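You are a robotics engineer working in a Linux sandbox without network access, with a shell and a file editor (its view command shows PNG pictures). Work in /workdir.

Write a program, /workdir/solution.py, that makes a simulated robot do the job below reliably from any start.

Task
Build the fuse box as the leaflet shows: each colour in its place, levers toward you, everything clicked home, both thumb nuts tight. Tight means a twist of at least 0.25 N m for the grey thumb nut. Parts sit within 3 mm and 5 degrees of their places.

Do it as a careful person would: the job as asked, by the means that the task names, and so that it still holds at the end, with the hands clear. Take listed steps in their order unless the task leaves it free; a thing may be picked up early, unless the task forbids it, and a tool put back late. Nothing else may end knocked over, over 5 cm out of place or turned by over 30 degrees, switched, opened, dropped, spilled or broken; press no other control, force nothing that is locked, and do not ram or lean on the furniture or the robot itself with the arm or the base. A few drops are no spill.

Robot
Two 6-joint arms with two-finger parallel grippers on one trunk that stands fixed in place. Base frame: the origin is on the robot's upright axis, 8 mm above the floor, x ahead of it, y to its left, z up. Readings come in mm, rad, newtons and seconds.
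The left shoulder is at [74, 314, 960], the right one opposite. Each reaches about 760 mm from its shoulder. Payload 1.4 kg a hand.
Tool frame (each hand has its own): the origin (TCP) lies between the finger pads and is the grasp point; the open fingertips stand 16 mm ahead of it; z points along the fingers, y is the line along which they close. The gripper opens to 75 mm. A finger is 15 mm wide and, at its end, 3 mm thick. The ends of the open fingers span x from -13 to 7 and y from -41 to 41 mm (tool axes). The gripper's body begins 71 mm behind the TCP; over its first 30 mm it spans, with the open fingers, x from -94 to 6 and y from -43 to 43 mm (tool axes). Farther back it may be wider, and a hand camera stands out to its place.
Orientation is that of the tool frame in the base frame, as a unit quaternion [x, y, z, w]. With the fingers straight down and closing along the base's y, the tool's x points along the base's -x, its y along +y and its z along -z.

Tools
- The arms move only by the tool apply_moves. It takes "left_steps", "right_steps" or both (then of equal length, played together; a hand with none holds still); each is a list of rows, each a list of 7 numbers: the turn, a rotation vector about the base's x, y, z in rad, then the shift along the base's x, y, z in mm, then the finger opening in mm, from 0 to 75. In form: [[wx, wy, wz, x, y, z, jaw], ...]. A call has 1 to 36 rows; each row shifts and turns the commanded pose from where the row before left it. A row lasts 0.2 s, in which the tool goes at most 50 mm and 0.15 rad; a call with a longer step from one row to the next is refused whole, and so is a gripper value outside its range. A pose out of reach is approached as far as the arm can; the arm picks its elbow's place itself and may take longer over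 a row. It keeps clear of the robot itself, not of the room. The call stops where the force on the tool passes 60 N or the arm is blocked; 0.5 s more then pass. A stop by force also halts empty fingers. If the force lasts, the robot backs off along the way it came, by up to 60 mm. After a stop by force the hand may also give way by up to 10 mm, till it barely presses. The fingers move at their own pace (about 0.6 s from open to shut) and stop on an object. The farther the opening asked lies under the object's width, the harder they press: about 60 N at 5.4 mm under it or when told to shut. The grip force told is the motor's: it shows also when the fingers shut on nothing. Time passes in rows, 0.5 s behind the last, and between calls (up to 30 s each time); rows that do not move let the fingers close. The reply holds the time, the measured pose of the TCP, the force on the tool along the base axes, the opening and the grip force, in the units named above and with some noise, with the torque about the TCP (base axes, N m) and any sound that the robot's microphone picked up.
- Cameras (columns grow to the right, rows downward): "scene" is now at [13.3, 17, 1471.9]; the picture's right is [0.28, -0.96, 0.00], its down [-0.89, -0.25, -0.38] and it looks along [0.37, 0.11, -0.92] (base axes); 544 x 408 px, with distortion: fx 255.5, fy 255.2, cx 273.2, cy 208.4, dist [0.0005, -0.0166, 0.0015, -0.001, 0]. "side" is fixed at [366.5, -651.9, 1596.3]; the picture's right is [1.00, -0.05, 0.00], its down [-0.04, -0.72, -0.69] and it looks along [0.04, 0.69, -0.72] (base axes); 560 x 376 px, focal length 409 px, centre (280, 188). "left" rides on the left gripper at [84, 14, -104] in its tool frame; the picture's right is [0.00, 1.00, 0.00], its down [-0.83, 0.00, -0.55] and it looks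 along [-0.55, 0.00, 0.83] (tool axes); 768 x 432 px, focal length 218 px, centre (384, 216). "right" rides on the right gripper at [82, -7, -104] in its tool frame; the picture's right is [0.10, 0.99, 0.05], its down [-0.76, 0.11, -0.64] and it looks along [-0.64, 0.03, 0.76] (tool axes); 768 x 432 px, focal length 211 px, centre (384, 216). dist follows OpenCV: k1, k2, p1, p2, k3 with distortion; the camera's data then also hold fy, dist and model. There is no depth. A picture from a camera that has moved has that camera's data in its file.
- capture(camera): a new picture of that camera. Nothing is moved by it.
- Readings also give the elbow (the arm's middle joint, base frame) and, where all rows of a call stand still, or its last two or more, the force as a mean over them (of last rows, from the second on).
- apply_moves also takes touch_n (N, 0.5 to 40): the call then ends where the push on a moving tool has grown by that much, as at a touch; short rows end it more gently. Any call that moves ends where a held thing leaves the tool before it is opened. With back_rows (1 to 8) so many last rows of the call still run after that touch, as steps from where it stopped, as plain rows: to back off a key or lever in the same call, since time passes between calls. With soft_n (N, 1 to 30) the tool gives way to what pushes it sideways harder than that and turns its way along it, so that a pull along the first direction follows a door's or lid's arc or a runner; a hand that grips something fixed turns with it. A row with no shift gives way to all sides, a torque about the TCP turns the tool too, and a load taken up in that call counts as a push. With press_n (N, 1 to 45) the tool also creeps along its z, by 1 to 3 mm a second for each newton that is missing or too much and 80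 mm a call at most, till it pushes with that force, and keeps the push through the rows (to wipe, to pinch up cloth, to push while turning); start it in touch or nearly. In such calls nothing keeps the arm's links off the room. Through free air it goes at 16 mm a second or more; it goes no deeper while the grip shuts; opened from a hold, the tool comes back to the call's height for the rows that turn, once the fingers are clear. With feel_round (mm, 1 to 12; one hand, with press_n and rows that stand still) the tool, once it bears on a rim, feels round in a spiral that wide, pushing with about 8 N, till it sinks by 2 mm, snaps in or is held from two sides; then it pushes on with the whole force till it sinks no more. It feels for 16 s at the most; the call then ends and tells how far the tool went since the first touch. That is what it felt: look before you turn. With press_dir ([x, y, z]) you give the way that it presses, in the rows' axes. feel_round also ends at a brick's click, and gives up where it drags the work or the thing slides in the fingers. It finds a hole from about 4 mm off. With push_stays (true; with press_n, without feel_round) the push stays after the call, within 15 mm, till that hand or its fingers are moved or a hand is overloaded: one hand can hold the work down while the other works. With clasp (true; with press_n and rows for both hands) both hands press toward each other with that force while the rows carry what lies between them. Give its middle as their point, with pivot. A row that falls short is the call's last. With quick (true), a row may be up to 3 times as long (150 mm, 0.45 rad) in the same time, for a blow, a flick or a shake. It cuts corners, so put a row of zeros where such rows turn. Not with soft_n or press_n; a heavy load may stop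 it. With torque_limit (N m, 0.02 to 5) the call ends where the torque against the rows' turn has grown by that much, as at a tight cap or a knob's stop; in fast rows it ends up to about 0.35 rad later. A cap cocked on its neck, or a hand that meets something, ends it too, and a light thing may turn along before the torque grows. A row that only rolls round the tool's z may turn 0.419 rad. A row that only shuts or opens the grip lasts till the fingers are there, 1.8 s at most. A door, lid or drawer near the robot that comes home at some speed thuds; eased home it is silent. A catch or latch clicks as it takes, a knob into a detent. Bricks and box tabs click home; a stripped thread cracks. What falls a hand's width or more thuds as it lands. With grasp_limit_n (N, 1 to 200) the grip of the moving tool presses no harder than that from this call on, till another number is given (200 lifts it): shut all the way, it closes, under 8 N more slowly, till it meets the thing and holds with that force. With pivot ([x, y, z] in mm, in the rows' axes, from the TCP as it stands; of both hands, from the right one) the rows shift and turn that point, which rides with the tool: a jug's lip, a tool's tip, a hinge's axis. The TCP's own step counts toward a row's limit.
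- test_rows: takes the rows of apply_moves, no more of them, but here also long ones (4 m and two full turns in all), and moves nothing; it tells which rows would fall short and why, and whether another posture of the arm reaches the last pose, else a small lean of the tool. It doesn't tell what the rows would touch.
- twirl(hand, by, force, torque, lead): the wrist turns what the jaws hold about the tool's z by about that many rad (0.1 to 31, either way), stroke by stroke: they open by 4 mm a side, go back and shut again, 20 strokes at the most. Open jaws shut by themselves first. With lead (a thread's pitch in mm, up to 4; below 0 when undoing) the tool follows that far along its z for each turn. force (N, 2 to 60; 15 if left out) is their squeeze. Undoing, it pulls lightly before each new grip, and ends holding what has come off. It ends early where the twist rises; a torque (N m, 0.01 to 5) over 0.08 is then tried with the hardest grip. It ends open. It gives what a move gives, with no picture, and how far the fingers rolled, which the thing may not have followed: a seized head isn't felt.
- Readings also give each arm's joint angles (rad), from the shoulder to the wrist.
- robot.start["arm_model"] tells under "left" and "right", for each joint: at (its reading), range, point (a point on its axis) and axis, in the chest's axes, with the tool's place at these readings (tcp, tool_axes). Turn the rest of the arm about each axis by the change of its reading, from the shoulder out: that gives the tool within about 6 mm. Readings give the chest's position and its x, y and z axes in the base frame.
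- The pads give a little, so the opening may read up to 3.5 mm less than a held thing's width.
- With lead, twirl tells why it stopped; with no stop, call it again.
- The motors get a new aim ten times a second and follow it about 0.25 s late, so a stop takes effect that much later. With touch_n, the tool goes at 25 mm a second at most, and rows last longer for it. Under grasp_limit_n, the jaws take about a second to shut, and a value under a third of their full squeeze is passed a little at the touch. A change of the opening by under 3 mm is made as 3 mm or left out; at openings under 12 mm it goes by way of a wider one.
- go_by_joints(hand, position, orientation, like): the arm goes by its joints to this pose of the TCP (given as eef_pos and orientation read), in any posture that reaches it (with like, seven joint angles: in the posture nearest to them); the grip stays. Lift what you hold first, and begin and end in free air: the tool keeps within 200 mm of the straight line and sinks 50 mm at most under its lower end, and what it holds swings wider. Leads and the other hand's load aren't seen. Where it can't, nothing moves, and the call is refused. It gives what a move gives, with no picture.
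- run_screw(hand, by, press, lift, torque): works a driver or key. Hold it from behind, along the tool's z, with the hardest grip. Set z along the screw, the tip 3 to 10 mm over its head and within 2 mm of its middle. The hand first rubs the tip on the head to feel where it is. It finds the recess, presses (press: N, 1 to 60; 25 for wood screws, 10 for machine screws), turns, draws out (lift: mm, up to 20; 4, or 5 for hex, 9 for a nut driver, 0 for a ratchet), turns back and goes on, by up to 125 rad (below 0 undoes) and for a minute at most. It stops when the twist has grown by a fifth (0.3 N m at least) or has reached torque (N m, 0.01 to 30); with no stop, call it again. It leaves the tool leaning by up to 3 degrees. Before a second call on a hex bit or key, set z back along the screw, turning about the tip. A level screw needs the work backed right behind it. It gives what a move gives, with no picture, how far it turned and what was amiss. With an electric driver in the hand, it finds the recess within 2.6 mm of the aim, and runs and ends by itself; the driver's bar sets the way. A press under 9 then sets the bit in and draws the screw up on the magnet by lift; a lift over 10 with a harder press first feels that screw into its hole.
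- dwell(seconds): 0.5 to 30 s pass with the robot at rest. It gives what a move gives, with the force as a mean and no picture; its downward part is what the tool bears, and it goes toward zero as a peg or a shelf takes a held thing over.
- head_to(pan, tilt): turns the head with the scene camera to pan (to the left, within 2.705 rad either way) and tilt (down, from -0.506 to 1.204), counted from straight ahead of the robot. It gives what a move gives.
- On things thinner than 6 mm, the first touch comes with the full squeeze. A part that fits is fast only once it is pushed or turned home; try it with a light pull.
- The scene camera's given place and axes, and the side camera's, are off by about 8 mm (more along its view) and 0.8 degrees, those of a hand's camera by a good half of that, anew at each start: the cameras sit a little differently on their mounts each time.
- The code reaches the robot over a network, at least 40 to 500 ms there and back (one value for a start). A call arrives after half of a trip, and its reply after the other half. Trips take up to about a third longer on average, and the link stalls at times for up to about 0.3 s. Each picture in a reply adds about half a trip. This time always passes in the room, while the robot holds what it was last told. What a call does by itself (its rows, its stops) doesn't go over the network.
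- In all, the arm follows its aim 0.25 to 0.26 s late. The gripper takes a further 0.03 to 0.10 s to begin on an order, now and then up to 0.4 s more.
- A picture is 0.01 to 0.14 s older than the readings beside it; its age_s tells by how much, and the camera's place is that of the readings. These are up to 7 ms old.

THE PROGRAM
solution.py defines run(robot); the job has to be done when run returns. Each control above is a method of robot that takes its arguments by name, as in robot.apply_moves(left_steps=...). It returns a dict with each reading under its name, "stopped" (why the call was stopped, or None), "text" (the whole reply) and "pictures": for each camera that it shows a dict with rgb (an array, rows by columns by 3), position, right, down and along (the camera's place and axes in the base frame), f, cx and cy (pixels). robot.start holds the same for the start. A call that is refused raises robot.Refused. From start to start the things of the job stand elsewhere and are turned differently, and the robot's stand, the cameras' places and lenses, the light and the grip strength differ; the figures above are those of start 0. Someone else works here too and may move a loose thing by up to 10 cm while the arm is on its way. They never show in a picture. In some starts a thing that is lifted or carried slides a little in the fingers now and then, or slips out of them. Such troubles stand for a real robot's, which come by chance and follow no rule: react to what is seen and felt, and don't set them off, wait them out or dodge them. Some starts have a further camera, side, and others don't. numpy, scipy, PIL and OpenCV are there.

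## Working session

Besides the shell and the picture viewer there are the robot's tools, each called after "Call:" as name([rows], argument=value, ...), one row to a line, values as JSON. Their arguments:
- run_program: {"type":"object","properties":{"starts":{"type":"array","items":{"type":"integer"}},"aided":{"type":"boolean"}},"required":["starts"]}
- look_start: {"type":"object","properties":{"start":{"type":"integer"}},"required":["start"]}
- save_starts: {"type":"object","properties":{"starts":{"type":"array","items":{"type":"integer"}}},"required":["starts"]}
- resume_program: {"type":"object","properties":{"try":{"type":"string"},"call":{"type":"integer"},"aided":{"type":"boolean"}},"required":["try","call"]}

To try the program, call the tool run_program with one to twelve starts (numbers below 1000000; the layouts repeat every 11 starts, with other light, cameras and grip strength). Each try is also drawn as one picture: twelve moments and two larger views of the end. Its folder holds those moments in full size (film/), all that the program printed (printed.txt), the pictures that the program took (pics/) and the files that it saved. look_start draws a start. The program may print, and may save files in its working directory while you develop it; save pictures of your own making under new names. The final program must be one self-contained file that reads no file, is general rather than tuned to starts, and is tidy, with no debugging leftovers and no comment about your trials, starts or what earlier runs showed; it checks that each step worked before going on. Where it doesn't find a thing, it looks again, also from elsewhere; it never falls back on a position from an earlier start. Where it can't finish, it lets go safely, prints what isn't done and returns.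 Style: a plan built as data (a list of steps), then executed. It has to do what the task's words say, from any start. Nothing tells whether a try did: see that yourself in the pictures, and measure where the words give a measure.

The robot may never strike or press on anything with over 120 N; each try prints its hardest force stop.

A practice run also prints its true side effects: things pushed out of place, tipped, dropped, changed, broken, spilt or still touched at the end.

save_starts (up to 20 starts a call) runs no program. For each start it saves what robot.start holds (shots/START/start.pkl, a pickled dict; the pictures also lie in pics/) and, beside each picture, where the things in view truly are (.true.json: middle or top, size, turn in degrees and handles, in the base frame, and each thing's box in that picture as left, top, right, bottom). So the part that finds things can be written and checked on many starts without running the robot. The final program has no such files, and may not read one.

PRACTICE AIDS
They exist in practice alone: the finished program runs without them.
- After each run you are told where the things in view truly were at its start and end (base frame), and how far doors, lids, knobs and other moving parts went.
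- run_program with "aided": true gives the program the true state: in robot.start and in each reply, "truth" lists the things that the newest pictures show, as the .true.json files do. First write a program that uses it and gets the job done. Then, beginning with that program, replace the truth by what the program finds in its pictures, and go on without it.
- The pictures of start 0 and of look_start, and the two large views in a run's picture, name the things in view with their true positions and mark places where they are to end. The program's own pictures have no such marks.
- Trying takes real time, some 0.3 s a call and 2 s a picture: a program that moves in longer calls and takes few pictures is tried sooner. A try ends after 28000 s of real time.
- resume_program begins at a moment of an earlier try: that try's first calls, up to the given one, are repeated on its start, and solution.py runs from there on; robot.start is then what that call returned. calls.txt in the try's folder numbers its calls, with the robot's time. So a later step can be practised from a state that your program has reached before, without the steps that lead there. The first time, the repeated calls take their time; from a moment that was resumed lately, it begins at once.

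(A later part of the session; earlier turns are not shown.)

```bash
cd /workdir && wc -l src/*.py dev/*.py exp/*.py && cat src/k_job.py && cat exp/all.py
```

```text
    19 src/a_head.py
   159 src/b_geom.py
    76 src/c2_kinds.py
   132 src/c_models.py
   237 src/d_see.py
    79 src/e_arm.py
   255 src/f_find.py
   293 src/g_world.py
   340 src/h_plan.py
   289 src/i_move.py
   368 src/j_work.py
    43 src/k_job.py
    45 dev/ba.py
    51 dev/base.py
    13 dev/build.py
    31 dev/bundle.py
     4 dev/cache9.py
    21 dev/cal9.py
    14 dev/ckpt.py
    28 dev/col9.py
    28 dev/comp.py
    17 dev/comp2.py
    22 dev/data8.py
    65 dev/det.py
    47 dev/det8.py
    37 dev/det9.py
    12 dev/ed.py
    36 dev/far.py
    25 dev/find0.py
    51 dev/fit.py
    64 dev/fit8.py
    30 dev/init8.py
    19 dev/kin.py
   118 dev/lib.py
    34 dev/lib_old.py
    64 dev/mock.py
    65 dev/models0.py
     1 dev/q.py
    22 dev/rec.py
    29 dev/refit.py
    19 dev/runmock.py
    25 dev/simple.py
    37 dev/simple2.py
    32 dev/sv.py
    39 dev/tail.py
    24 dev/trace.py
    54 dev/tune.py
     6 exp/all.py
     4 exp/e1.py
    10 exp/e2.py
  3533 total


# --------------------------------------------------------------------------------------------
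# The job
# --------------------------------------------------------------------------------------------

@dataclass(frozen=True)
class Step:
    kind: str
    place: tuple            # in the box
    entry: float            # the height over its place at which the part is lined up
    aside: float = 0.0      # how far to the right it stays until then, to pass its neighbour
    release: float = 0.0    # the height at which it is let go, if the fingers cannot follow it down
    push: tuple = None      # the point on it where fingertips can push it home
    snaps: bool = False     # whether it clicks when it is home
    thread: float = 0.0     # the height from which it is screwed down


def device_step(kind, slot, entry=8):
    return Step(kind, (slot * PITCH, 0, 6.2), entry, aside=4, push=(0, 3, 64), snaps=True)


PLAN = [
    Step('grommet', (-43.5, 80.25, 5), 20, release=8, push=(0, 0, 16.2)),
    Step('grommet', (43.5, 80.25, 5), 20, release=8, push=(0, 0, 16.2)),
    Step('earth bar', (0, EARTH_Y, 15.8), 12, push=(0, 0, 15), snaps=True),
    device_step('switch', -4.5),
    *[device_step(colour, slot) for slot, colour in enumerate(ROW[:-1], -3)],
    device_step(ROW[-1], 5, entry=22),
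    Step('blue busbar', (0, 39.1, 48.8), 9, push=(0, 0, 11), snaps=True),
    Step('brown busbar', (0, -39.1, 48.8), 9, push=(0, 0, 11), snaps=True),
    Step('cover', (0, 0, 22.3), 19, push=(0, -30, 42.9)),
    Step('strip', (0, STRIP_Y, 65.2), 5, push=(0, 0, 9.8), snaps=True),
    Step('nut', (-STUD_X, STUD_Y, 65.2), 16, release=7, thread=7),
    Step('nut', (STUD_X, STUD_Y, 65.2), 16, release=7, thread=7),
]


def run(robot):
    fitter = Fitter(robot)
    fitter.survey()
    for step in PLAN:
        fitter.bring(step)
def experiment(F):
    for step in PLAN:
        if step in F.fitted.values(): continue
        if not F.bring(step):
            say('failed', step.kind, F.robot.n)
            if any(F.world.held_by(h) for h in F.hands) or 'busbar' not in step.kind: break
```

```bash
cd /workdir && cat src/j_work.py
```

```text
# --------------------------------------------------------------------------------------------
# Handling parts
# --------------------------------------------------------------------------------------------

IN_HAND = np.array([0.8, 0.15, 0.8, 0.7 * DEG, 1.5 * DEG, 0.7 * DEG])    # how a part may shift when it is gripped
HARD_PUSH = 48.0    # N
TWIST = 0.42        # N m
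DITHER = [(0, 0), (0, 0), (1, 0), (-1, 0), (0, 1), (0, -1), (1.7, 1), (-1.7, -1), (1.7, -1), (-1.7, 1)]


class Fitter(Crew):
    def __init__(self, robot):
        super().__init__(robot)
        self.fitted = {}

    def seat(self, step):
        return self.world.base.pose @ shift(np.array(step.place) * self.world.scale)

    def nearest_hand(self, point):
        free = [hand for hand in self.hands if not self.world.held_by(hand)]
        return min(free, key=lambda hand: np.linalg.norm(point - ROOT[hand.side]))

    def lose(self, part):
        part.last_place = part.centre
        self.world.put(part, None, None, None)

    def seek(self, parts):
        """Looks for lost parts: where they were last, then all over the table."""
        world, views = self.world, []
        rounds = [[(self.nearest_hand(p), np.r_[p[:2], world.ground(p)[0]], distance, UP) for distance in (240, 280, 280, 320)]
                  for p in (part.last_place for part in parts) if p is not None]
        rounds += [[(hand, *spot) for spot in self.tour(hand)] for hand in self.hands]
        for spots in rounds:
            for hand, target, distance, toward in spots:
                self.park(self.other(hand))
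                views.append(self.look_at(hand, target, distance, 95, toward=toward, unlike=views))
            self.spot(Search(views, world), parts)
            if all(part.rel is not None for part in parts):
                return

    def take(self, hand, part, grasp):
        """Shuts the fingers on a part and makes it the hand's.  The pads centre it and square it up."""
        world, grasps = self.world, grasps_of(part.kind, self.world.scale)
        G, width = grasps.poses[grasp], grasps.widths[grasp]
        self.open(hand, 0)
        if not width - 4.5 < hand.width < width + 5 or hand.width < 0.8:
            missed = f'the fingers shut to {hand.width:.1f} mm, not {width:.1f} mm'
            self.open(hand, width + 9)
            raise Setback(missed)
        off = gap(shift(PAD_MIDDLE), inv(hand.pose) @ part.pose @ G @ shift(PAD_MIDDLE)) * [1, 0, 1, 0, 1, 0]
        pads = hand.pose @ shift(PAD_MIDDLE)
        world.put(part, pads @ twist(off) @ shift(-PAD_MIDDLE) @ inv(G), hand, IN_HAND, pads)
        part.grasp = grasp

    def pick(self, part, leg):
        world, hand, grasps = self.world, leg.hand, grasps_of(part.kind, self.world.scale)
        G = grasps.poses[leg.grasp]
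        self.park(self.other(hand))
        world.put(part, leg.pose, part.parent, spread(1.5, 60 / part.shape.radius, 0.4))
        relief, hand.jaw = world.relief(), grasps.openings[leg.grasp]

        def tool():
            return off_ground(world, slanted(part.pose, G[None], leg.slant), hand.jaw)[0]

        hand.open_to(hand.jaw)
        height = self.clear_above(hand, raised(tool(), 16), relief)[2, 3] - tool()[2, 3]
        self.travel(hand, raised(tool(), height), relief)
        as_thought = self.examine(hand, part)
        if part.support < 0.12:
            self.lose(part)
            raise Setback(f'the {part.kind} is not where it was')
        if not as_thought:
            raise Setback(f'the {part.kind} lies another way round')
        self.settle(hand, raised(tool(), height - 6), 1.0)
        self.look(hand)
        self.settle(hand, raised(tool(), height - 6), 1.0)
        self.step(hand, (6 - height) * UP, 8)
        self.look(hand)
        if self.settle(hand, tool(), 0.8, tries=3) > 2.5:
            raise Setback(f'the fingers do not get round the {part.kind}')
        self.take(hand, part, leg.grasp)
        self.step(hand, 3 * UP, 3)
        self.line(hand, self.clear_above(hand, self.aimed_pose(hand), world.relief()), 12)
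        self.check_hold(hand, part)

    def check_hold(self, hand, part, *things):
        """Sees how the part sits in the fingers."""
        world = self.world
        if hand.width < 0.8:
            self.lose(part)
            raise Setback(f'the {part.kind} has slipped out')
        world.loosen(part, IN_HAND * 0.5, hand.pose @ shift(PAD_MIDDLE))
        if not self.examine(hand, part, *things):
            raise Setback(f'the {part.kind} sits another way round in the fingers')

    def let_go(self, hand, part, parent, T):
        """Opens the fingers and lifts them.  The part is expected to come to rest at T."""
        self.open(hand, max(hand.width + 9, 15))
        distance, angle = apart(part.pose, T)
        self.line(hand, raised(self.aimed_pose(hand), 10), 10)
        self.world.put(part, T, parent, spread(1 + distance / 3, 50 / part.shape.radius + angle / 2))
        self.line(hand, self.clear_above(hand, raised(self.aimed_pose(hand), 5), self.world.relief()), 10)
        self.look(hand, self.world.base, part)

    def lay(self, part, leg):
        world, hand, relief = self.world, part.parent, self.world.relief()
        self.park(self.other(hand))
        self.travel(hand, self.clear_above(hand, leg.pose @ inv(part.rel), relief), relief)
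        self.check_hold(hand, part)
        self.settle(hand, raised(leg.pose @ inv(part.rel), 4), 1.5, apply(part.rel, part.shape.corners))
        self.step(hand, (leg.pose[2, 3] - part.pose[2, 3] - 0.5) * UP, 2)
        self.let_go(hand, part, world.board, part.pose)

    def hand_over(self, part, leg):
        world, giver, taker, grasps = self.world, part.parent, leg.hand, grasps_of(part.kind, self.world.scale)
        G, relief = grasps.poses[leg.grasp], world.relief()
        self.travel(giver, leg.pose @ inv(part.rel), relief)
        self.check_hold(giver, part)
        taker.jaw = grasps.openings[leg.grasp] + 4
        self.travel(taker, part.pose @ G @ shift(0, 0, -60), relief)
        for back, tolerance in ((35, 3), (18, 1.2), (0, 0.8)):
            self.look(taker)
            self.settle(taker, part.pose @ G @ shift(0, 0, -back), tolerance)
        self.look(giver)
        self.look(taker)
        self.settle(taker, part.pose @ G, 0.8)
        self.take(taker, part, leg.grasp)
        self.open(giver, giver.width + 12)
        self.line(giver, self.aimed_pose(giver) @ shift(0, 0, -50), 12)
        self.look(giver)
        self.park(giver)

    def fit(self, part, leg, step):
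        """Lowers a held part into its place, a little to another side each time that it does not go in."""
        world, hand, relief, snaps = self.world, part.parent, self.world.relief(), self.snaps

        def tool(height, x=0.0, y=0.0):
            return self.seat(step) @ shift(x, y, height) @ leg.pose @ inv(part.rel)

        def align(T, tolerance, tries=8):
            self.settle(hand, T, tolerance, apply(part.rel, part.shape.corners), tries)

        def look(*things):
            for eye in eyes:
                self.look(eye, *things)

        def height():
            corners = apply(part.rel, part.shape.corners)
            return np.percentile((apply(hand.pose, corners) - apply(tool(0), corners))[:, 2], 70)

        self.park(self.other(hand))
        self.travel(hand, self.clear_above(hand, tool(step.entry, step.aside), relief), relief)
        world.loosen(world.base, spread(0.5, 0.2, 0.1))
        self.check_hold(hand, part, world.base)
        for level in np.arange(step.entry + 2, height() + 12, 16)[::-1]:
            align(tool(min(level, max(height(), step.entry + 2)), step.aside), 1.8, 3)
        eyes = self.watch(hand, part) + [hand]
        for x, y in DITHER:
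            for tolerance in (1.0, 0.6):
                look()
                align(tool(step.entry, x + step.aside / 10, y), tolerance)
            self.lower(hand, tool(step.release)[2, 3])
            world.loosen(part, IN_HAND, hand.pose @ shift(PAD_MIDDLE))
            look()
            if height() < step.release + 4.5:
                wrist = abs(leverage(hand.side, hand.arm.q, PAD_MIDDLE)[3:, 2]).max()
                if not step.snaps or self.snaps > snaps or self.press(hand, min(HARD_PUSH, 4 / wrist), PAD_MIDDLE) or 'busbar' not in part.kind:
                    break
            self.step(hand, (tool(max(step.entry + 1, height() + 3))[2, 3] - self.aimed_pose(hand)[2, 3]) * UP, 6)
            world.loosen(world.base, spread(1, 0.4, 0.1))
            self.check_hold(hand, part, world.base)
        else:
            raise Setback(f'the {part.kind} does not go into its place')
        self.ease(hand)
        self.park(self.other(hand))
        self.let_go(hand, part, world.base, self.seat(step) @ shift(0, 0, step.thread) @ leg.pose)
        if self.snaps == snaps if step.snaps else not self.in_place(part, step):
            print('push home', _fmt(inv(self.seat(step) @ leg.pose) @ part.pose), part.support)
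            if step.push:
                self.push_home(part, step)
            if self.snaps == snaps if step.snaps else not self.in_place(part, step):
                raise Setback(f'the {part.kind} is not home')

    def in_place(self, part, step):
        """Whether a part is seen to sit in its place, or on the thread over it."""
        middle = shift(part.shape.middle)
        offs = [gap(self.seat(step) @ middle, part.pose @ twin @ middle) for twin in KINDS[part.kind].twins]
        off = min(offs, key=lambda off: np.linalg.norm(off[3:]))
        if step.thread:
            off[2], off[5] = max(off[2] - step.thread - 2, 0), 0
        return part.seen and np.linalg.norm(off[:3]) < 2.5 and np.linalg.norm(off[3:]) < (4.5 + step.thread) * DEG

    def watch(self, hand, part):
        """Brings the other hand's camera to see a held part from the side.  Lists that hand if it gets there."""
        watcher, top = self.other(hand), apply(part.pose, part.shape.high * UP)
        side = unit(np.cross(UP, hand.camera.pose[:3, 3] - hand.pose[:3, 3]))
        try:
            self.go_before(watcher, top, 190, toward=side * np.sign(side @ (ROOT[watcher.side] - top)) + UP)
        except Setback:
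            return []
        return [watcher]

    def lower(self, hand, level):
        """Goes down in short steps till the tool is at a level, or touches something."""
        for _ in range(12):
            if hand.force[2] < TOUCH and hand.pose[2, 3] > level + 0.7:
                self.step(hand, max(level - hand.pose[2, 3], -4) * UP, 2, rest=2)

    def push_home(self, part, step):
        """Pushes a part down with shut fingertips."""
        world, relief = self.world, self.world.relief()

        def tip():
            return apply(self.seat(step), np.array(step.push) * world.scale)

        turns = np.array([turn('x', side) @ turn('y', -pitch) @ turn('z', roll) @ shift(0, 0, -TIP) for side in (-20, 0, 20)
                          for pitch in range(0, 51, 5) for roll in range(-90, 91, 15)])
        ways = []
        for hand in self.hands:
            poses = facing(hand.side, tip()) @ turns
            above = raised(poses, part.centre[2] - apply(self.seat(step), part.shape.middle)[2] + 5)
            cost = reach_cost(hand, poses) + relief.cost(above, 0) + 8 * (1 + poses[:, 2, 2]) + abs(poses[:, 2, 1])
            ways.append((cost.min(), hand, poses[np.argmin(cost)]))
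        _, hand, T = min(ways, key=lambda way: way[0])
        T = shift(-tip()) @ T
        self.park(self.other(hand))
        self.open(hand, 0)
        high = self.clear_above(hand, shift(tip()) @ T, relief)
        height = high[2, 3] - T[2, 3] - tip()[2]
        self.travel(hand, high, relief)
        self.look(hand, world.base)
        self.settle(hand, shift(tip() + (height - 5) * UP) @ T, 1.0, [[0, 0, TIP]])
        self.step(hand, (5 - height) * UP, 4)
        self.look(hand)
        self.lower(hand, hand.pose[2, 3] - 8)
        self.press(hand, HARD_PUSH if step.snaps else 20, [0, 0, TIP])
        self.step(hand, 25 * UP)
        world.put(part, raised(part.pose, apply(self.seat(step), part.shape.middle)[2] - part.centre[2]), world.base, spread(2, 2))
        self.look(hand, world.base)

    def press(self, hand, force, point):
        """Pushes straight down ever harder, till something snaps home or the force is reached, and eases off."""
        snaps, start, load = self.snaps, hand.aim, np.zeros(3)
        out = unit((apply(hand.pose, WRIST) - ROOT[hand.side]) * [1, 1, 0])
        for _ in range(16):
            if self.snaps > snaps or hand.force[2] > force - 1.5:
                break
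            aside = hand.force * [1, 1, 0] - 0.75 * out * (out @ hand.force)    # friction shows most along the arm
            load += min(4.5, force - hand.force[2]) * UP - 0.6 * aside
            self.play(hand, between(hand.aim, braced(hand.side, start, load, point), 5, 2.5), rest=2)
        self.play(hand, between(hand.aim, start, 8, 4), rest=2)
        return self.snaps > snaps

    def ease(self, hand):
        for _ in range(5):
            if hand.force[2] > 3:
                self.step(hand, 0.55 * hand.force[2] * UP, 6, rest=2)

    def longest_stroke(self, step, relief, opening):
        """The hand and grasp that turn a nut the farthest in one stroke, and the stroke's headings."""
        found, headings = [], np.arange(540, 0, -7.5)
        for hand, lean in itertools.product(self.hands, range(-20, 56, 5)):
            G = shift(0, 0, 13) @ turn('y', 180 - lean) @ shift(-PAD_MIDDLE)
            poses = self.seat(step) @ np.array([turn('z', heading) for heading in headings]) @ G
            cost = np.maximum(reach_cost(hand, poses), reach_cost(hand, raised(poses, 15))) + relief.cost(poses, opening)
            for count in range(4, 25):
                worst = np.lib.stride_tricks.sliding_window_view(cost, count).max(1)
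                first = np.argmin(worst)
                found.append((worst[first] + 60 / count + abs(lean) / 50, hand, G, headings[first:first + count]))
        cost, *stroke = min(found, key=lambda stroke: stroke[0])
        if not np.isfinite(cost):
            raise Setback('no hand can turn the nut')
        return stroke

    def tighten(self, part, step):
        """Runs a nut down with a grip that slips before the thread is hurt, then twists it tight."""
        world, opening = self.world, 2 * part.shape.high[0] + 9
        hand, G, headings = self.longest_stroke(step, world.relief([part]), opening)
        print('stroke', hand.side, headings[[0, -1]], _fmt(G))

        def tool(heading):
            return self.seat(step) @ turn('z', heading) @ G

        def swivel(headings, **options):
            return self.play(hand, [self.aim_for(hand, tool(heading)) for heading in headings], **options)

        def grip(heading, force):
            world.loosen(part, spread(0.2, 1, 3), part.pose)
            world.loosen(world.base, spread(0.5, 0.2, 0.1))
            self.look(hand)
            self.settle(hand, tool(heading), 1.0, [PAD_MIDDLE], 3)
            self.open(hand, 0, grasp_limit_n=force)
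            if abs(hand.width - opening + 10) > 4:
                raise Setback('the fingers miss the nut')

        self.park(self.other(hand))
        hand.jaw = opening
        self.travel(hand, self.clear_above(hand, raised(tool(headings[0]), 20), world.relief()), world.relief())
        self.look(hand, world.base)
        self.settle(hand, raised(tool(headings[0]), 18), 1.5, [PAD_MIDDLE], 3)
        self.line(hand, tool(headings[0]), 8)
        for _ in range(int(6000 / np.ptp(headings))):
            grip(headings[0], 18)
            t0 = hand.torque[2]
            reply = swivel(headings, torque_limit=0.15)
            print('nut', t0, hand.torque, hand.force.round(), hand.width, reply['stopped'], _fmt(inv(self.seat(step)) @ part.pose), round(part.support, 2), _fmt(world.base.rel))
            snug = reply['stopped'] or hand.torque[2] > 0.15
            self.open(hand, opening)
            at = np.argmin([apart(tool(heading), hand.pose)[1] for heading in headings])
            self.line(hand, tool(headings[at]))
            swivel(headings[at::-1])
            if snug:
                grip(headings[0], 200)
                heading, out = headings[0], []
                while hand.torque[2] < TWIST and heading > headings[-1]:
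                    heading -= 1.5
                    swivel([heading], rest=2)
                    out.append(float(hand.torque[2]))
                print('final', out)
                tight = hand.torque[2] >= TWIST
                swivel([heading + 2])
                self.open(hand, opening)
                if tight:
                    return self.line(hand, self.clear_above(hand, raised(self.aimed_pose(hand), 20), world.relief()), 10)
                swivel(headings[headings > heading][::-1])
        raise Setback('the nut does not get tight')

    def bring(self, step):
        """Takes a part of the step's kind from where it lies to its place."""
        world, shunned, part, leg = self.world, [], None, None
        for _ in range(10):
            try:
                if leg and leg.then and sits_well(world, part):
                    leg = leg.then
                else:
                    part, leg = self.choose(step, shunned)
                if leg is None:
                    return False
                if leg.action == 'pick':
                    shunned.append((leg.hand, leg.grasp))
                    self.pick(part, leg)
                elif leg.action == 'lay':
                    self.lay(part, leg)
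                elif leg.action == 'pass':
                    self.hand_over(part, leg)
                else:
                    self.fit(part, leg, step)
                    if step.thread:
                        self.tighten(part, step)
                    self.fitted[part] = step
                    return True
            except Setback as trouble:
                print(f'{step.kind}: {trouble}')
                if 'does not go' in str(trouble): return False
                leg = None
        return False

    def choose(self, step, shunned):
        """The part that is easiest to bring, and its next leg."""
        loose = [part for part in self.world.parts if part.kind == step.kind and part not in self.fitted]
        if all(part.rel is None for part in loose):
            self.seek(loose)
        held = [part for part in loose if isinstance(part.parent, Hand)]
        goal = raised(self.seat(step), step.release)
        ways = [(part, Route(self.world, part, goal, shunned).next_leg()) for part in held or loose if part.rel is not None]
        return min((way for way in ways if way[1]), key=lambda way: way[1].cost, default=(None, None))
```

```bash
cd /workdir && cat src/i_move.py
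```

```text
# --------------------------------------------------------------------------------------------
# Moving and looking
# --------------------------------------------------------------------------------------------

TOUCH = 5.5     # N; an upward force over this is more than the joints' friction


class Setback(Exception):
    """An action did not work out; the step looks again and tries anew."""


def facing(side, point):
    """The tool at a point, fingers down, camera toward the arm's root."""
    x, y, _ = np.asarray(point) - ROOT[side]
    return shift(point) @ turn('z', np.arctan2(y, x) / DEG) @ turn('y', 180)


def between(A, B, mm, degrees=6.0):
    """Poses on the straight way from A to B, at most so far apart."""
    distance, angle = apart(A, B)
    count = int(max(distance / mm, angle / degrees)) + 1
    return [nudge(A, gap(A, B) * (k + 1) / count) for k in range(count)]


def swing(side, a, b, mm=42.0, degrees=7.8):
    """Poses on the way from one set of joint angles to another, at most so far apart."""
    poses = linkage(side, np.linspace(a, b, 21))[0]
    distance, angle = np.max([apart(A, B) for A, B in zip(poses, poses[1:])], axis=0) * 20
    return list(linkage(side, np.linspace(a, b, int(max(distance / mm, angle / degrees)) + 2)[1:])[0])


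class Crew:
    """The robot's two hands at work in the world."""

    def __init__(self, robot):
        self.robot, self.world = robot, World(robot.start)
        self.hands = list(self.world.hands.values())
        self.snaps = 0

    def other(self, hand):
        return self.hands[hand is self.hands[0]]

    def play(self, hand, aims, rest=1, **options):
        """Leads the hand through these aims, which are poses as the arm reads them.  Returns the last reply."""
        aims = [hand.aim, *aims]
        aims += aims[-1:] * rest
        rows = [[*np.roll(gap(A, B), 3).tolist(), float(hand.jaw)] for A, B in zip(aims, aims[1:])]
        for first in range(0, len(rows), 36):
            reply = self.robot.apply_moves(**{hand.side + '_steps': rows[first:first + 36]}, **options)
            hand.aim = aims[min(first + 36, len(rows))]
            self.snaps += any(word in reply['text'].partition('heard')[2] for word in ('snap', 'click'))
            for each in self.hands:
                each.read(reply)
            if reply['stopped'] or 'out of reach' in reply['text']:
                hand.aim = reading_pose(reply, hand.side)
                if not options:
                    raise Setback(f"the {hand.side} arm stopped: {reply['stopped'] or 'out of reach'}")
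                break
        return reply

    def open(self, hand, width, **options):
        hand.jaw = min(width, 75.0)
        self.play(hand, [], rest=2, **options)

    def aim_for(self, hand, T):
        """The aim that brings the tool truly to a pose, or as near to it as the arm reaches."""
        for _ in range(60):
            q, margin = hand.reach(T)
            if margin > 1:
                return linkage(hand.side, q)[0]
            if (q > LOWEST + 0.01).all() and (q < HIGHEST - 0.01).all():
                T = shift(-3 * unit((apply(T, WRIST) - ROOT[hand.side]) * [1, 1, 0])) @ T
            else:
                q = np.clip(q, LOWEST + 0.03, HIGHEST - 0.03)
                T = nudge(T, gap(T, linkage(hand.side, q + hand.arm.bends(q))[0] @ hand.rel) * [0, 0, 0, 0.3, 0.3, 0.3])
        raise Setback('a pose is out of reach')

    def aimed_pose(self, hand):
        """Where the tool would truly be if it were at its aim."""
        q = joints(hand.side, hand.aim)[0]
        return linkage(hand.side, q + hand.arm.bends(q))[0] @ hand.rel

    def straight(self, hand, A, B, pace):
        aims = [self.aim_for(hand, T) for T in [A] + between(A, B, pace)]
        return [T for a, b in zip(aims, aims[1:]) for T in between(a, b, 40)]

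    def line(self, hand, T, pace=20.0, **options):
        return self.play(hand, self.straight(hand, self.aimed_pose(hand), T, pace), **options)

    def step(self, hand, vector, pace=20.0, **options):
        return self.line(hand, shift(vector) @ self.aimed_pose(hand), pace, **options)

    def settle(self, hand, T, tolerance, points=None, tries=8):
        """Corrects the aim till the points (tool frame) are where this pose has them.  Returns their miss."""
        points = np.array([[0, -15, TIP], [0, 15, TIP]]) if points is None else points
        for attempt in range(tries + 1):
            miss = np.linalg.norm((apply(T, points) - apply(hand.pose, points)) * [1, 1, 0.5], axis=1).max()
            if miss < tolerance * (1 + 0.05 * attempt) or attempt == tries or self.held_up(hand):
                return miss
            self.line(hand, nudge(self.aimed_pose(hand), gap(hand.pose, T) * (0.9 if miss > 2 else 0.65)))

    def held_up(self, hand):
        """Whether something keeps the hand from its aim."""
        return hand.force[2] > TOUCH or np.linalg.norm(gap(hand.pose, self.aimed_pose(hand))[:2]) > 4

    def room_between(self, hand, poses):
        """About the least distance from the other arm, for each of these poses of a hand."""
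        other = self.other(hand)
        shares = np.linspace(0, 1, 5)[:, None]

        def forearm(each, tools):
            points = linkage(each.side, joints(each.side, tools)[0])[1]
            return np.concatenate([points[:, 2:3] * shares + points[:, 3:4] * (1 - shares),
                                   (tools[:, :3] @ [-30, 0, -70, 1])[:, None]], 1)

        arms = np.linalg.norm(forearm(hand, poses)[:, :, None] - forearm(other, other.pose[None])[0], axis=-1)
        return np.minimum(hands_gap(poses, other.pose[None])[:, 0], arms.reshape(len(poses), -1)[:, :-1].min(1) - 110)

    def free(self, hand, poses, relief):
        """Whether the hand, with what it holds, is well clear of everything at each pose."""
        poses, part = np.array(poses), self.world.held_by(hand)
        clear = np.isfinite(relief.cost(poses, hand.width, 3) + relief.cost(poses, max(hand.jaw, hand.width), 3))
        if part:
            clear &= relief.over(poses @ part.rel, skin(part.shape.solids, 12), 3).min(1) > 0
        return clear

    def clear_above(self, hand, T, relief):
        """The lowest pose over T at which the hand is well clear."""
        poses = [raised(T, height) for height in range(0, 200, 4)]
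        return poses[np.argmax(np.r_[self.free(hand, poses, relief)[:-1], True])]

    def travel(self, hand, T, relief):
        """Takes the hand to a pose that is well clear, over whatever is in the way and round the other arm."""
        start = self.aimed_pose(hand)
        lifted = self.clear_above(hand, start, relief)
        room = min(12, self.room_between(hand, np.array([lifted, T])).min() - 3)
        away = unit((apply(lifted, WRIST) - apply(self.other(hand).pose, WRIST)) * [1, 1, 0])
        for aside, extra in itertools.product((0, 60, 120), (None, 0, 25, 50, 80, 120, 170)):
            level = -np.inf if extra is None else max(lifted[2, 3], T[2, 3]) + extra
            A, B = (raised(end, max(level - end[2, 3], 0)) for end in (shift(aside * away) @ lifted, T))
            up = self.straight(hand, start, lifted, 25) + self.straight(hand, lifted, A, 25)
            a, b = (joints(hand.side, aim)[0] for aim in (up[-1], self.aim_for(hand, B)))
            way = np.array(between(lifted, A, 10) + swing(hand.side, a + hand.arm.bends(a), b + hand.arm.bends(b), 10, 4))
            if self.free(hand, raised(way, 2), relief).all() and self.room_between(hand, way).min() > max(room, -5):
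                return self.play(hand, up + swing(hand.side, a, b) + self.straight(hand, B, T, 25))
        raise Setback(f'there is no free way for the {hand.side} hand')

    def park(self, hand):
        T = facing(hand.side, [240, 520 * np.sign(ROOT[hand.side][1]), 970])
        if apart(hand.aim, T)[0] > 60:
            self.travel(hand, T, self.world.relief())

    def photo(self, hand):
        view = View(self.robot.capture(camera=hand.side)['pictures'][hand.side])
        view.develop(hand.gain, hand.palette)
        return view

    def look(self, hand, *things):
        """Takes a picture and corrects the estimates by it.  The things named may have slid."""
        view = self.photo(hand)
        self.world.enter(hand, view)
        for thing in things:
            self.world.catch_up(hand, view, thing)
        self.world.observe(hand, view)
        return view

    def examine(self, hand, part, *things):
        """Looks at a part from near by.  Tells whether it is the way round that it was taken to be."""
        world, view = self.world, self.look(hand, part, *things)
        if part.shown < 40:
            return True
        view.own = [item for item in view.own if item[0] is not part.shape]
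        T = Search([view], world, [part]).make_out(part, part.pose, isinstance(part.parent, Hand))
        if apart(T, part.pose)[1] < 45:
            return True
        world.put(part, T, part.parent, spread(1.0, 40 / part.shape.radius))
        world.observe(hand, view)
        return False

    def vantage(self, hand, target, distance, relief, toward=UP, unlike=()):
        """A tool pose whose camera sees the target from about this distance and direction, and its cost."""
        turns = np.array([turn('x', side) @ turn('y', -pitch) @ turn('z', roll) for side in (-50, -25, 0, 25, 50)
                          for pitch in range(-15, 61, 15) for roll in range(-105, 106, 30)])
        rays = unit(np.array([[0, -0.3, 1], [-0.5, -0.25, 1], [0.5, -0.25, 1]]))
        factors = np.repeat([1, 1.25, 1.55, 1.9], len(rays))
        aims = apply(hand.camera.rel, np.tile(rays, (4, 1)) * distance * factors[:, None])
        poses = (facing(hand.side, target) @ turns[:, None] @ np.array([shift(-aim) for aim in aims])).reshape(-1, 4, 4)
        sight = (poses @ hand.camera.rel)[:, :3, 3] - target
        cost = 3 * np.tile(factors, len(turns)) - 4 * unit(sight) @ unit(toward) + reach_cost(hand, poses) * 2
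        cost += 0.15 * abs(hand.reach(poses)[0] - hand.arm.q).max(1)
        for view in unlike:
            cost += 2.5 * np.exp(-(np.linalg.norm(unit(sight) - unit(view.pose[:3, 3] - target), axis=1) / 0.5) ** 2)
        some = np.argsort(cost)[:min(600, np.isfinite(cost).sum())]
        line = target + unit(sight[some])[:, None] * np.arange(25, 150, 8)[:, None]
        cost[some] += 4 * (relief.over(np.eye(4)[None], line.reshape(-1, 3), 0).reshape(len(some), -1).min(1) < 0)
        for centre, radius in zip(apply(self.other(hand).pose, BALLS[2:, :3]), BALLS[2:, 3]):
            cost[some] += 2 * (np.linalg.norm(line - centre, axis=2).min(1) < 0.8 * radius)
        return poses[some], cost[some]

    def look_at(self, hand, target, distance, blind=False, **wishes):
        """Brings the camera before a target.  `blind`: keeps over the height that any part may have."""
        self.go_before(hand, target, distance, blind, **wishes)
        return self.look(hand)

    def go_before(self, hand, target, distance, blind=False, **wishes):
        world = self.world
        poses, cost = self.vantage(hand, target, distance, world.relief(), **wishes)
        extra = [(Shape([block(600, 330, (0, blind), 'unknown')]), world.board.pose)] if blind else []
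        extra += [(part.shape, part.pose) for part in [world.held_by(self.other(hand))] if part]
        relief = world.relief(extra=extra)
        if not world.held_by(hand):
            hand.jaw = 15.0
        cost += relief.cost(poses, 15, 4) + np.where(self.room_between(hand, poses) > 35, 0, np.inf)
        if not np.isfinite(cost.min()):
            raise Setback('there is no place to look from')
        self.travel(hand, poses[np.argmin(cost)], relief)

    def find_kit(self):
        """Finds the box roughly with the head's camera."""
        world = self.world
        for pan in (None, 0, -0.4, 0.4):
            if pan is not None:
                self.robot.head_to(pan=pan, tilt=1.1)
            view = View(self.robot.capture(camera='scene')['pictures']['scene'])
            likeness, T = find_base(view, world.kit_shapes(), shift(480, 0, 748) @ turn('z', -90), 360, range(-40, 41, 4))
            if likeness > 0.45:
                world.put(world.board, T, None, spread(0, 0))
                world.put(world.base, T, world.board, spread(0, 0))
                return world.doubt()
        raise Setback('the box is not in sight')

    def tour(self, hand):
        """The spots that a hand looks at in a survey, with distances and directions."""
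        k = -np.sign(ROOT[hand.side][1])
        spots = [(0, 0, 330, 0.3, -0.6), (0, 0, 280, 0.9, 0), (0, 0, 280, -0.3, -0.6), (70, 190, 250, 0, 0),
                 (230, 130, 260, -0.3, -0.1), (380, 130, 260, 0.5, -0.2), (400, -30, 260, 0.4, -0.2),
                 (300, -40, 250, 0, -0.7), (200, -70, 250, -0.2, 0)]
        board = self.world.board.pose
        return [(apply(board, [k * x, y, 10]), distance, board[:3, :3] @ [k * a, b, 1]) for x, y, distance, a, b in spots]

    def survey(self):
        """Learns the arms' errors, the kit's size and colours, and where the parts lie."""
        world, taken = self.world, []
        for hand in self.hands:
            home = facing(hand.side, [240, 520 * np.sign(ROOT[hand.side][1]), 970])
            self.play(hand, swing(hand.side, joints(hand.side, hand.aim)[0], joints(hand.side, home)[0]))
        self.find_kit()
        for hand in self.hands:
            for number, (target, distance, toward) in enumerate(self.tour(hand)):
                self.go_before(hand, target, distance, 95 if number else 130, toward=toward)
                view = self.photo(hand)
                world.enter(hand, view)
                if number == 0 or number < 3 and not world.base.seen:
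                    world.assume(hand, world.base, find_base(view, world.kit_shapes(), world.base.pose, 90, range(-9, 10, 3))[1])
                world.observe(hand, view)
                taken.append((hand, hand.width, view))
            self.park(hand)
            hand.gain, hand.palette = learn_colours([view for each, _, view in taken if each is hand], world.items())
        world.doubt()
        for hand, width, view in taken:
            parked = hand.arm.q
            view.develop(hand.gain, hand.palette)
            hand.open_to(width)
            world.enter(hand, view)
            world.observe(hand, view)
            hand.arm.read(parked)
        world.fix_scale()
        search = Search([view for *_, view in taken], world)
        search.explain(world.items()[:-1])
        T, support = search.settle(Shape(leaflet_model(208, 'white')), world.scenery()[-1][1], (12, 12, 8, 5, 3))
        if support > 0.15:
            world.leaflet_rel = inv(world.board.pose) @ T
        self.spot(search, world.parts)

    def spot(self, search, parts):
        """Finds these parts in the search's views.  Devices that lie on their side are told apart last."""
        world = self.world
        for lying in (False, True):
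            for part in parts:
                kind = KINDS[part.kind]
                if part.rel is not None:
                    continue
                search.explain(world.items())
                rests = kind.rests[:1] if part.kind in ROW and not lying else kind.rests
                T = search.find(part, rests, kind.paints + ('white',) * (lying and part.kind in ROW), 0.35 if lying else 0.45)
                if T is not None:
                    world.put(part, T, world.board, spread(1.0, 40 / part.shape.radius))
```

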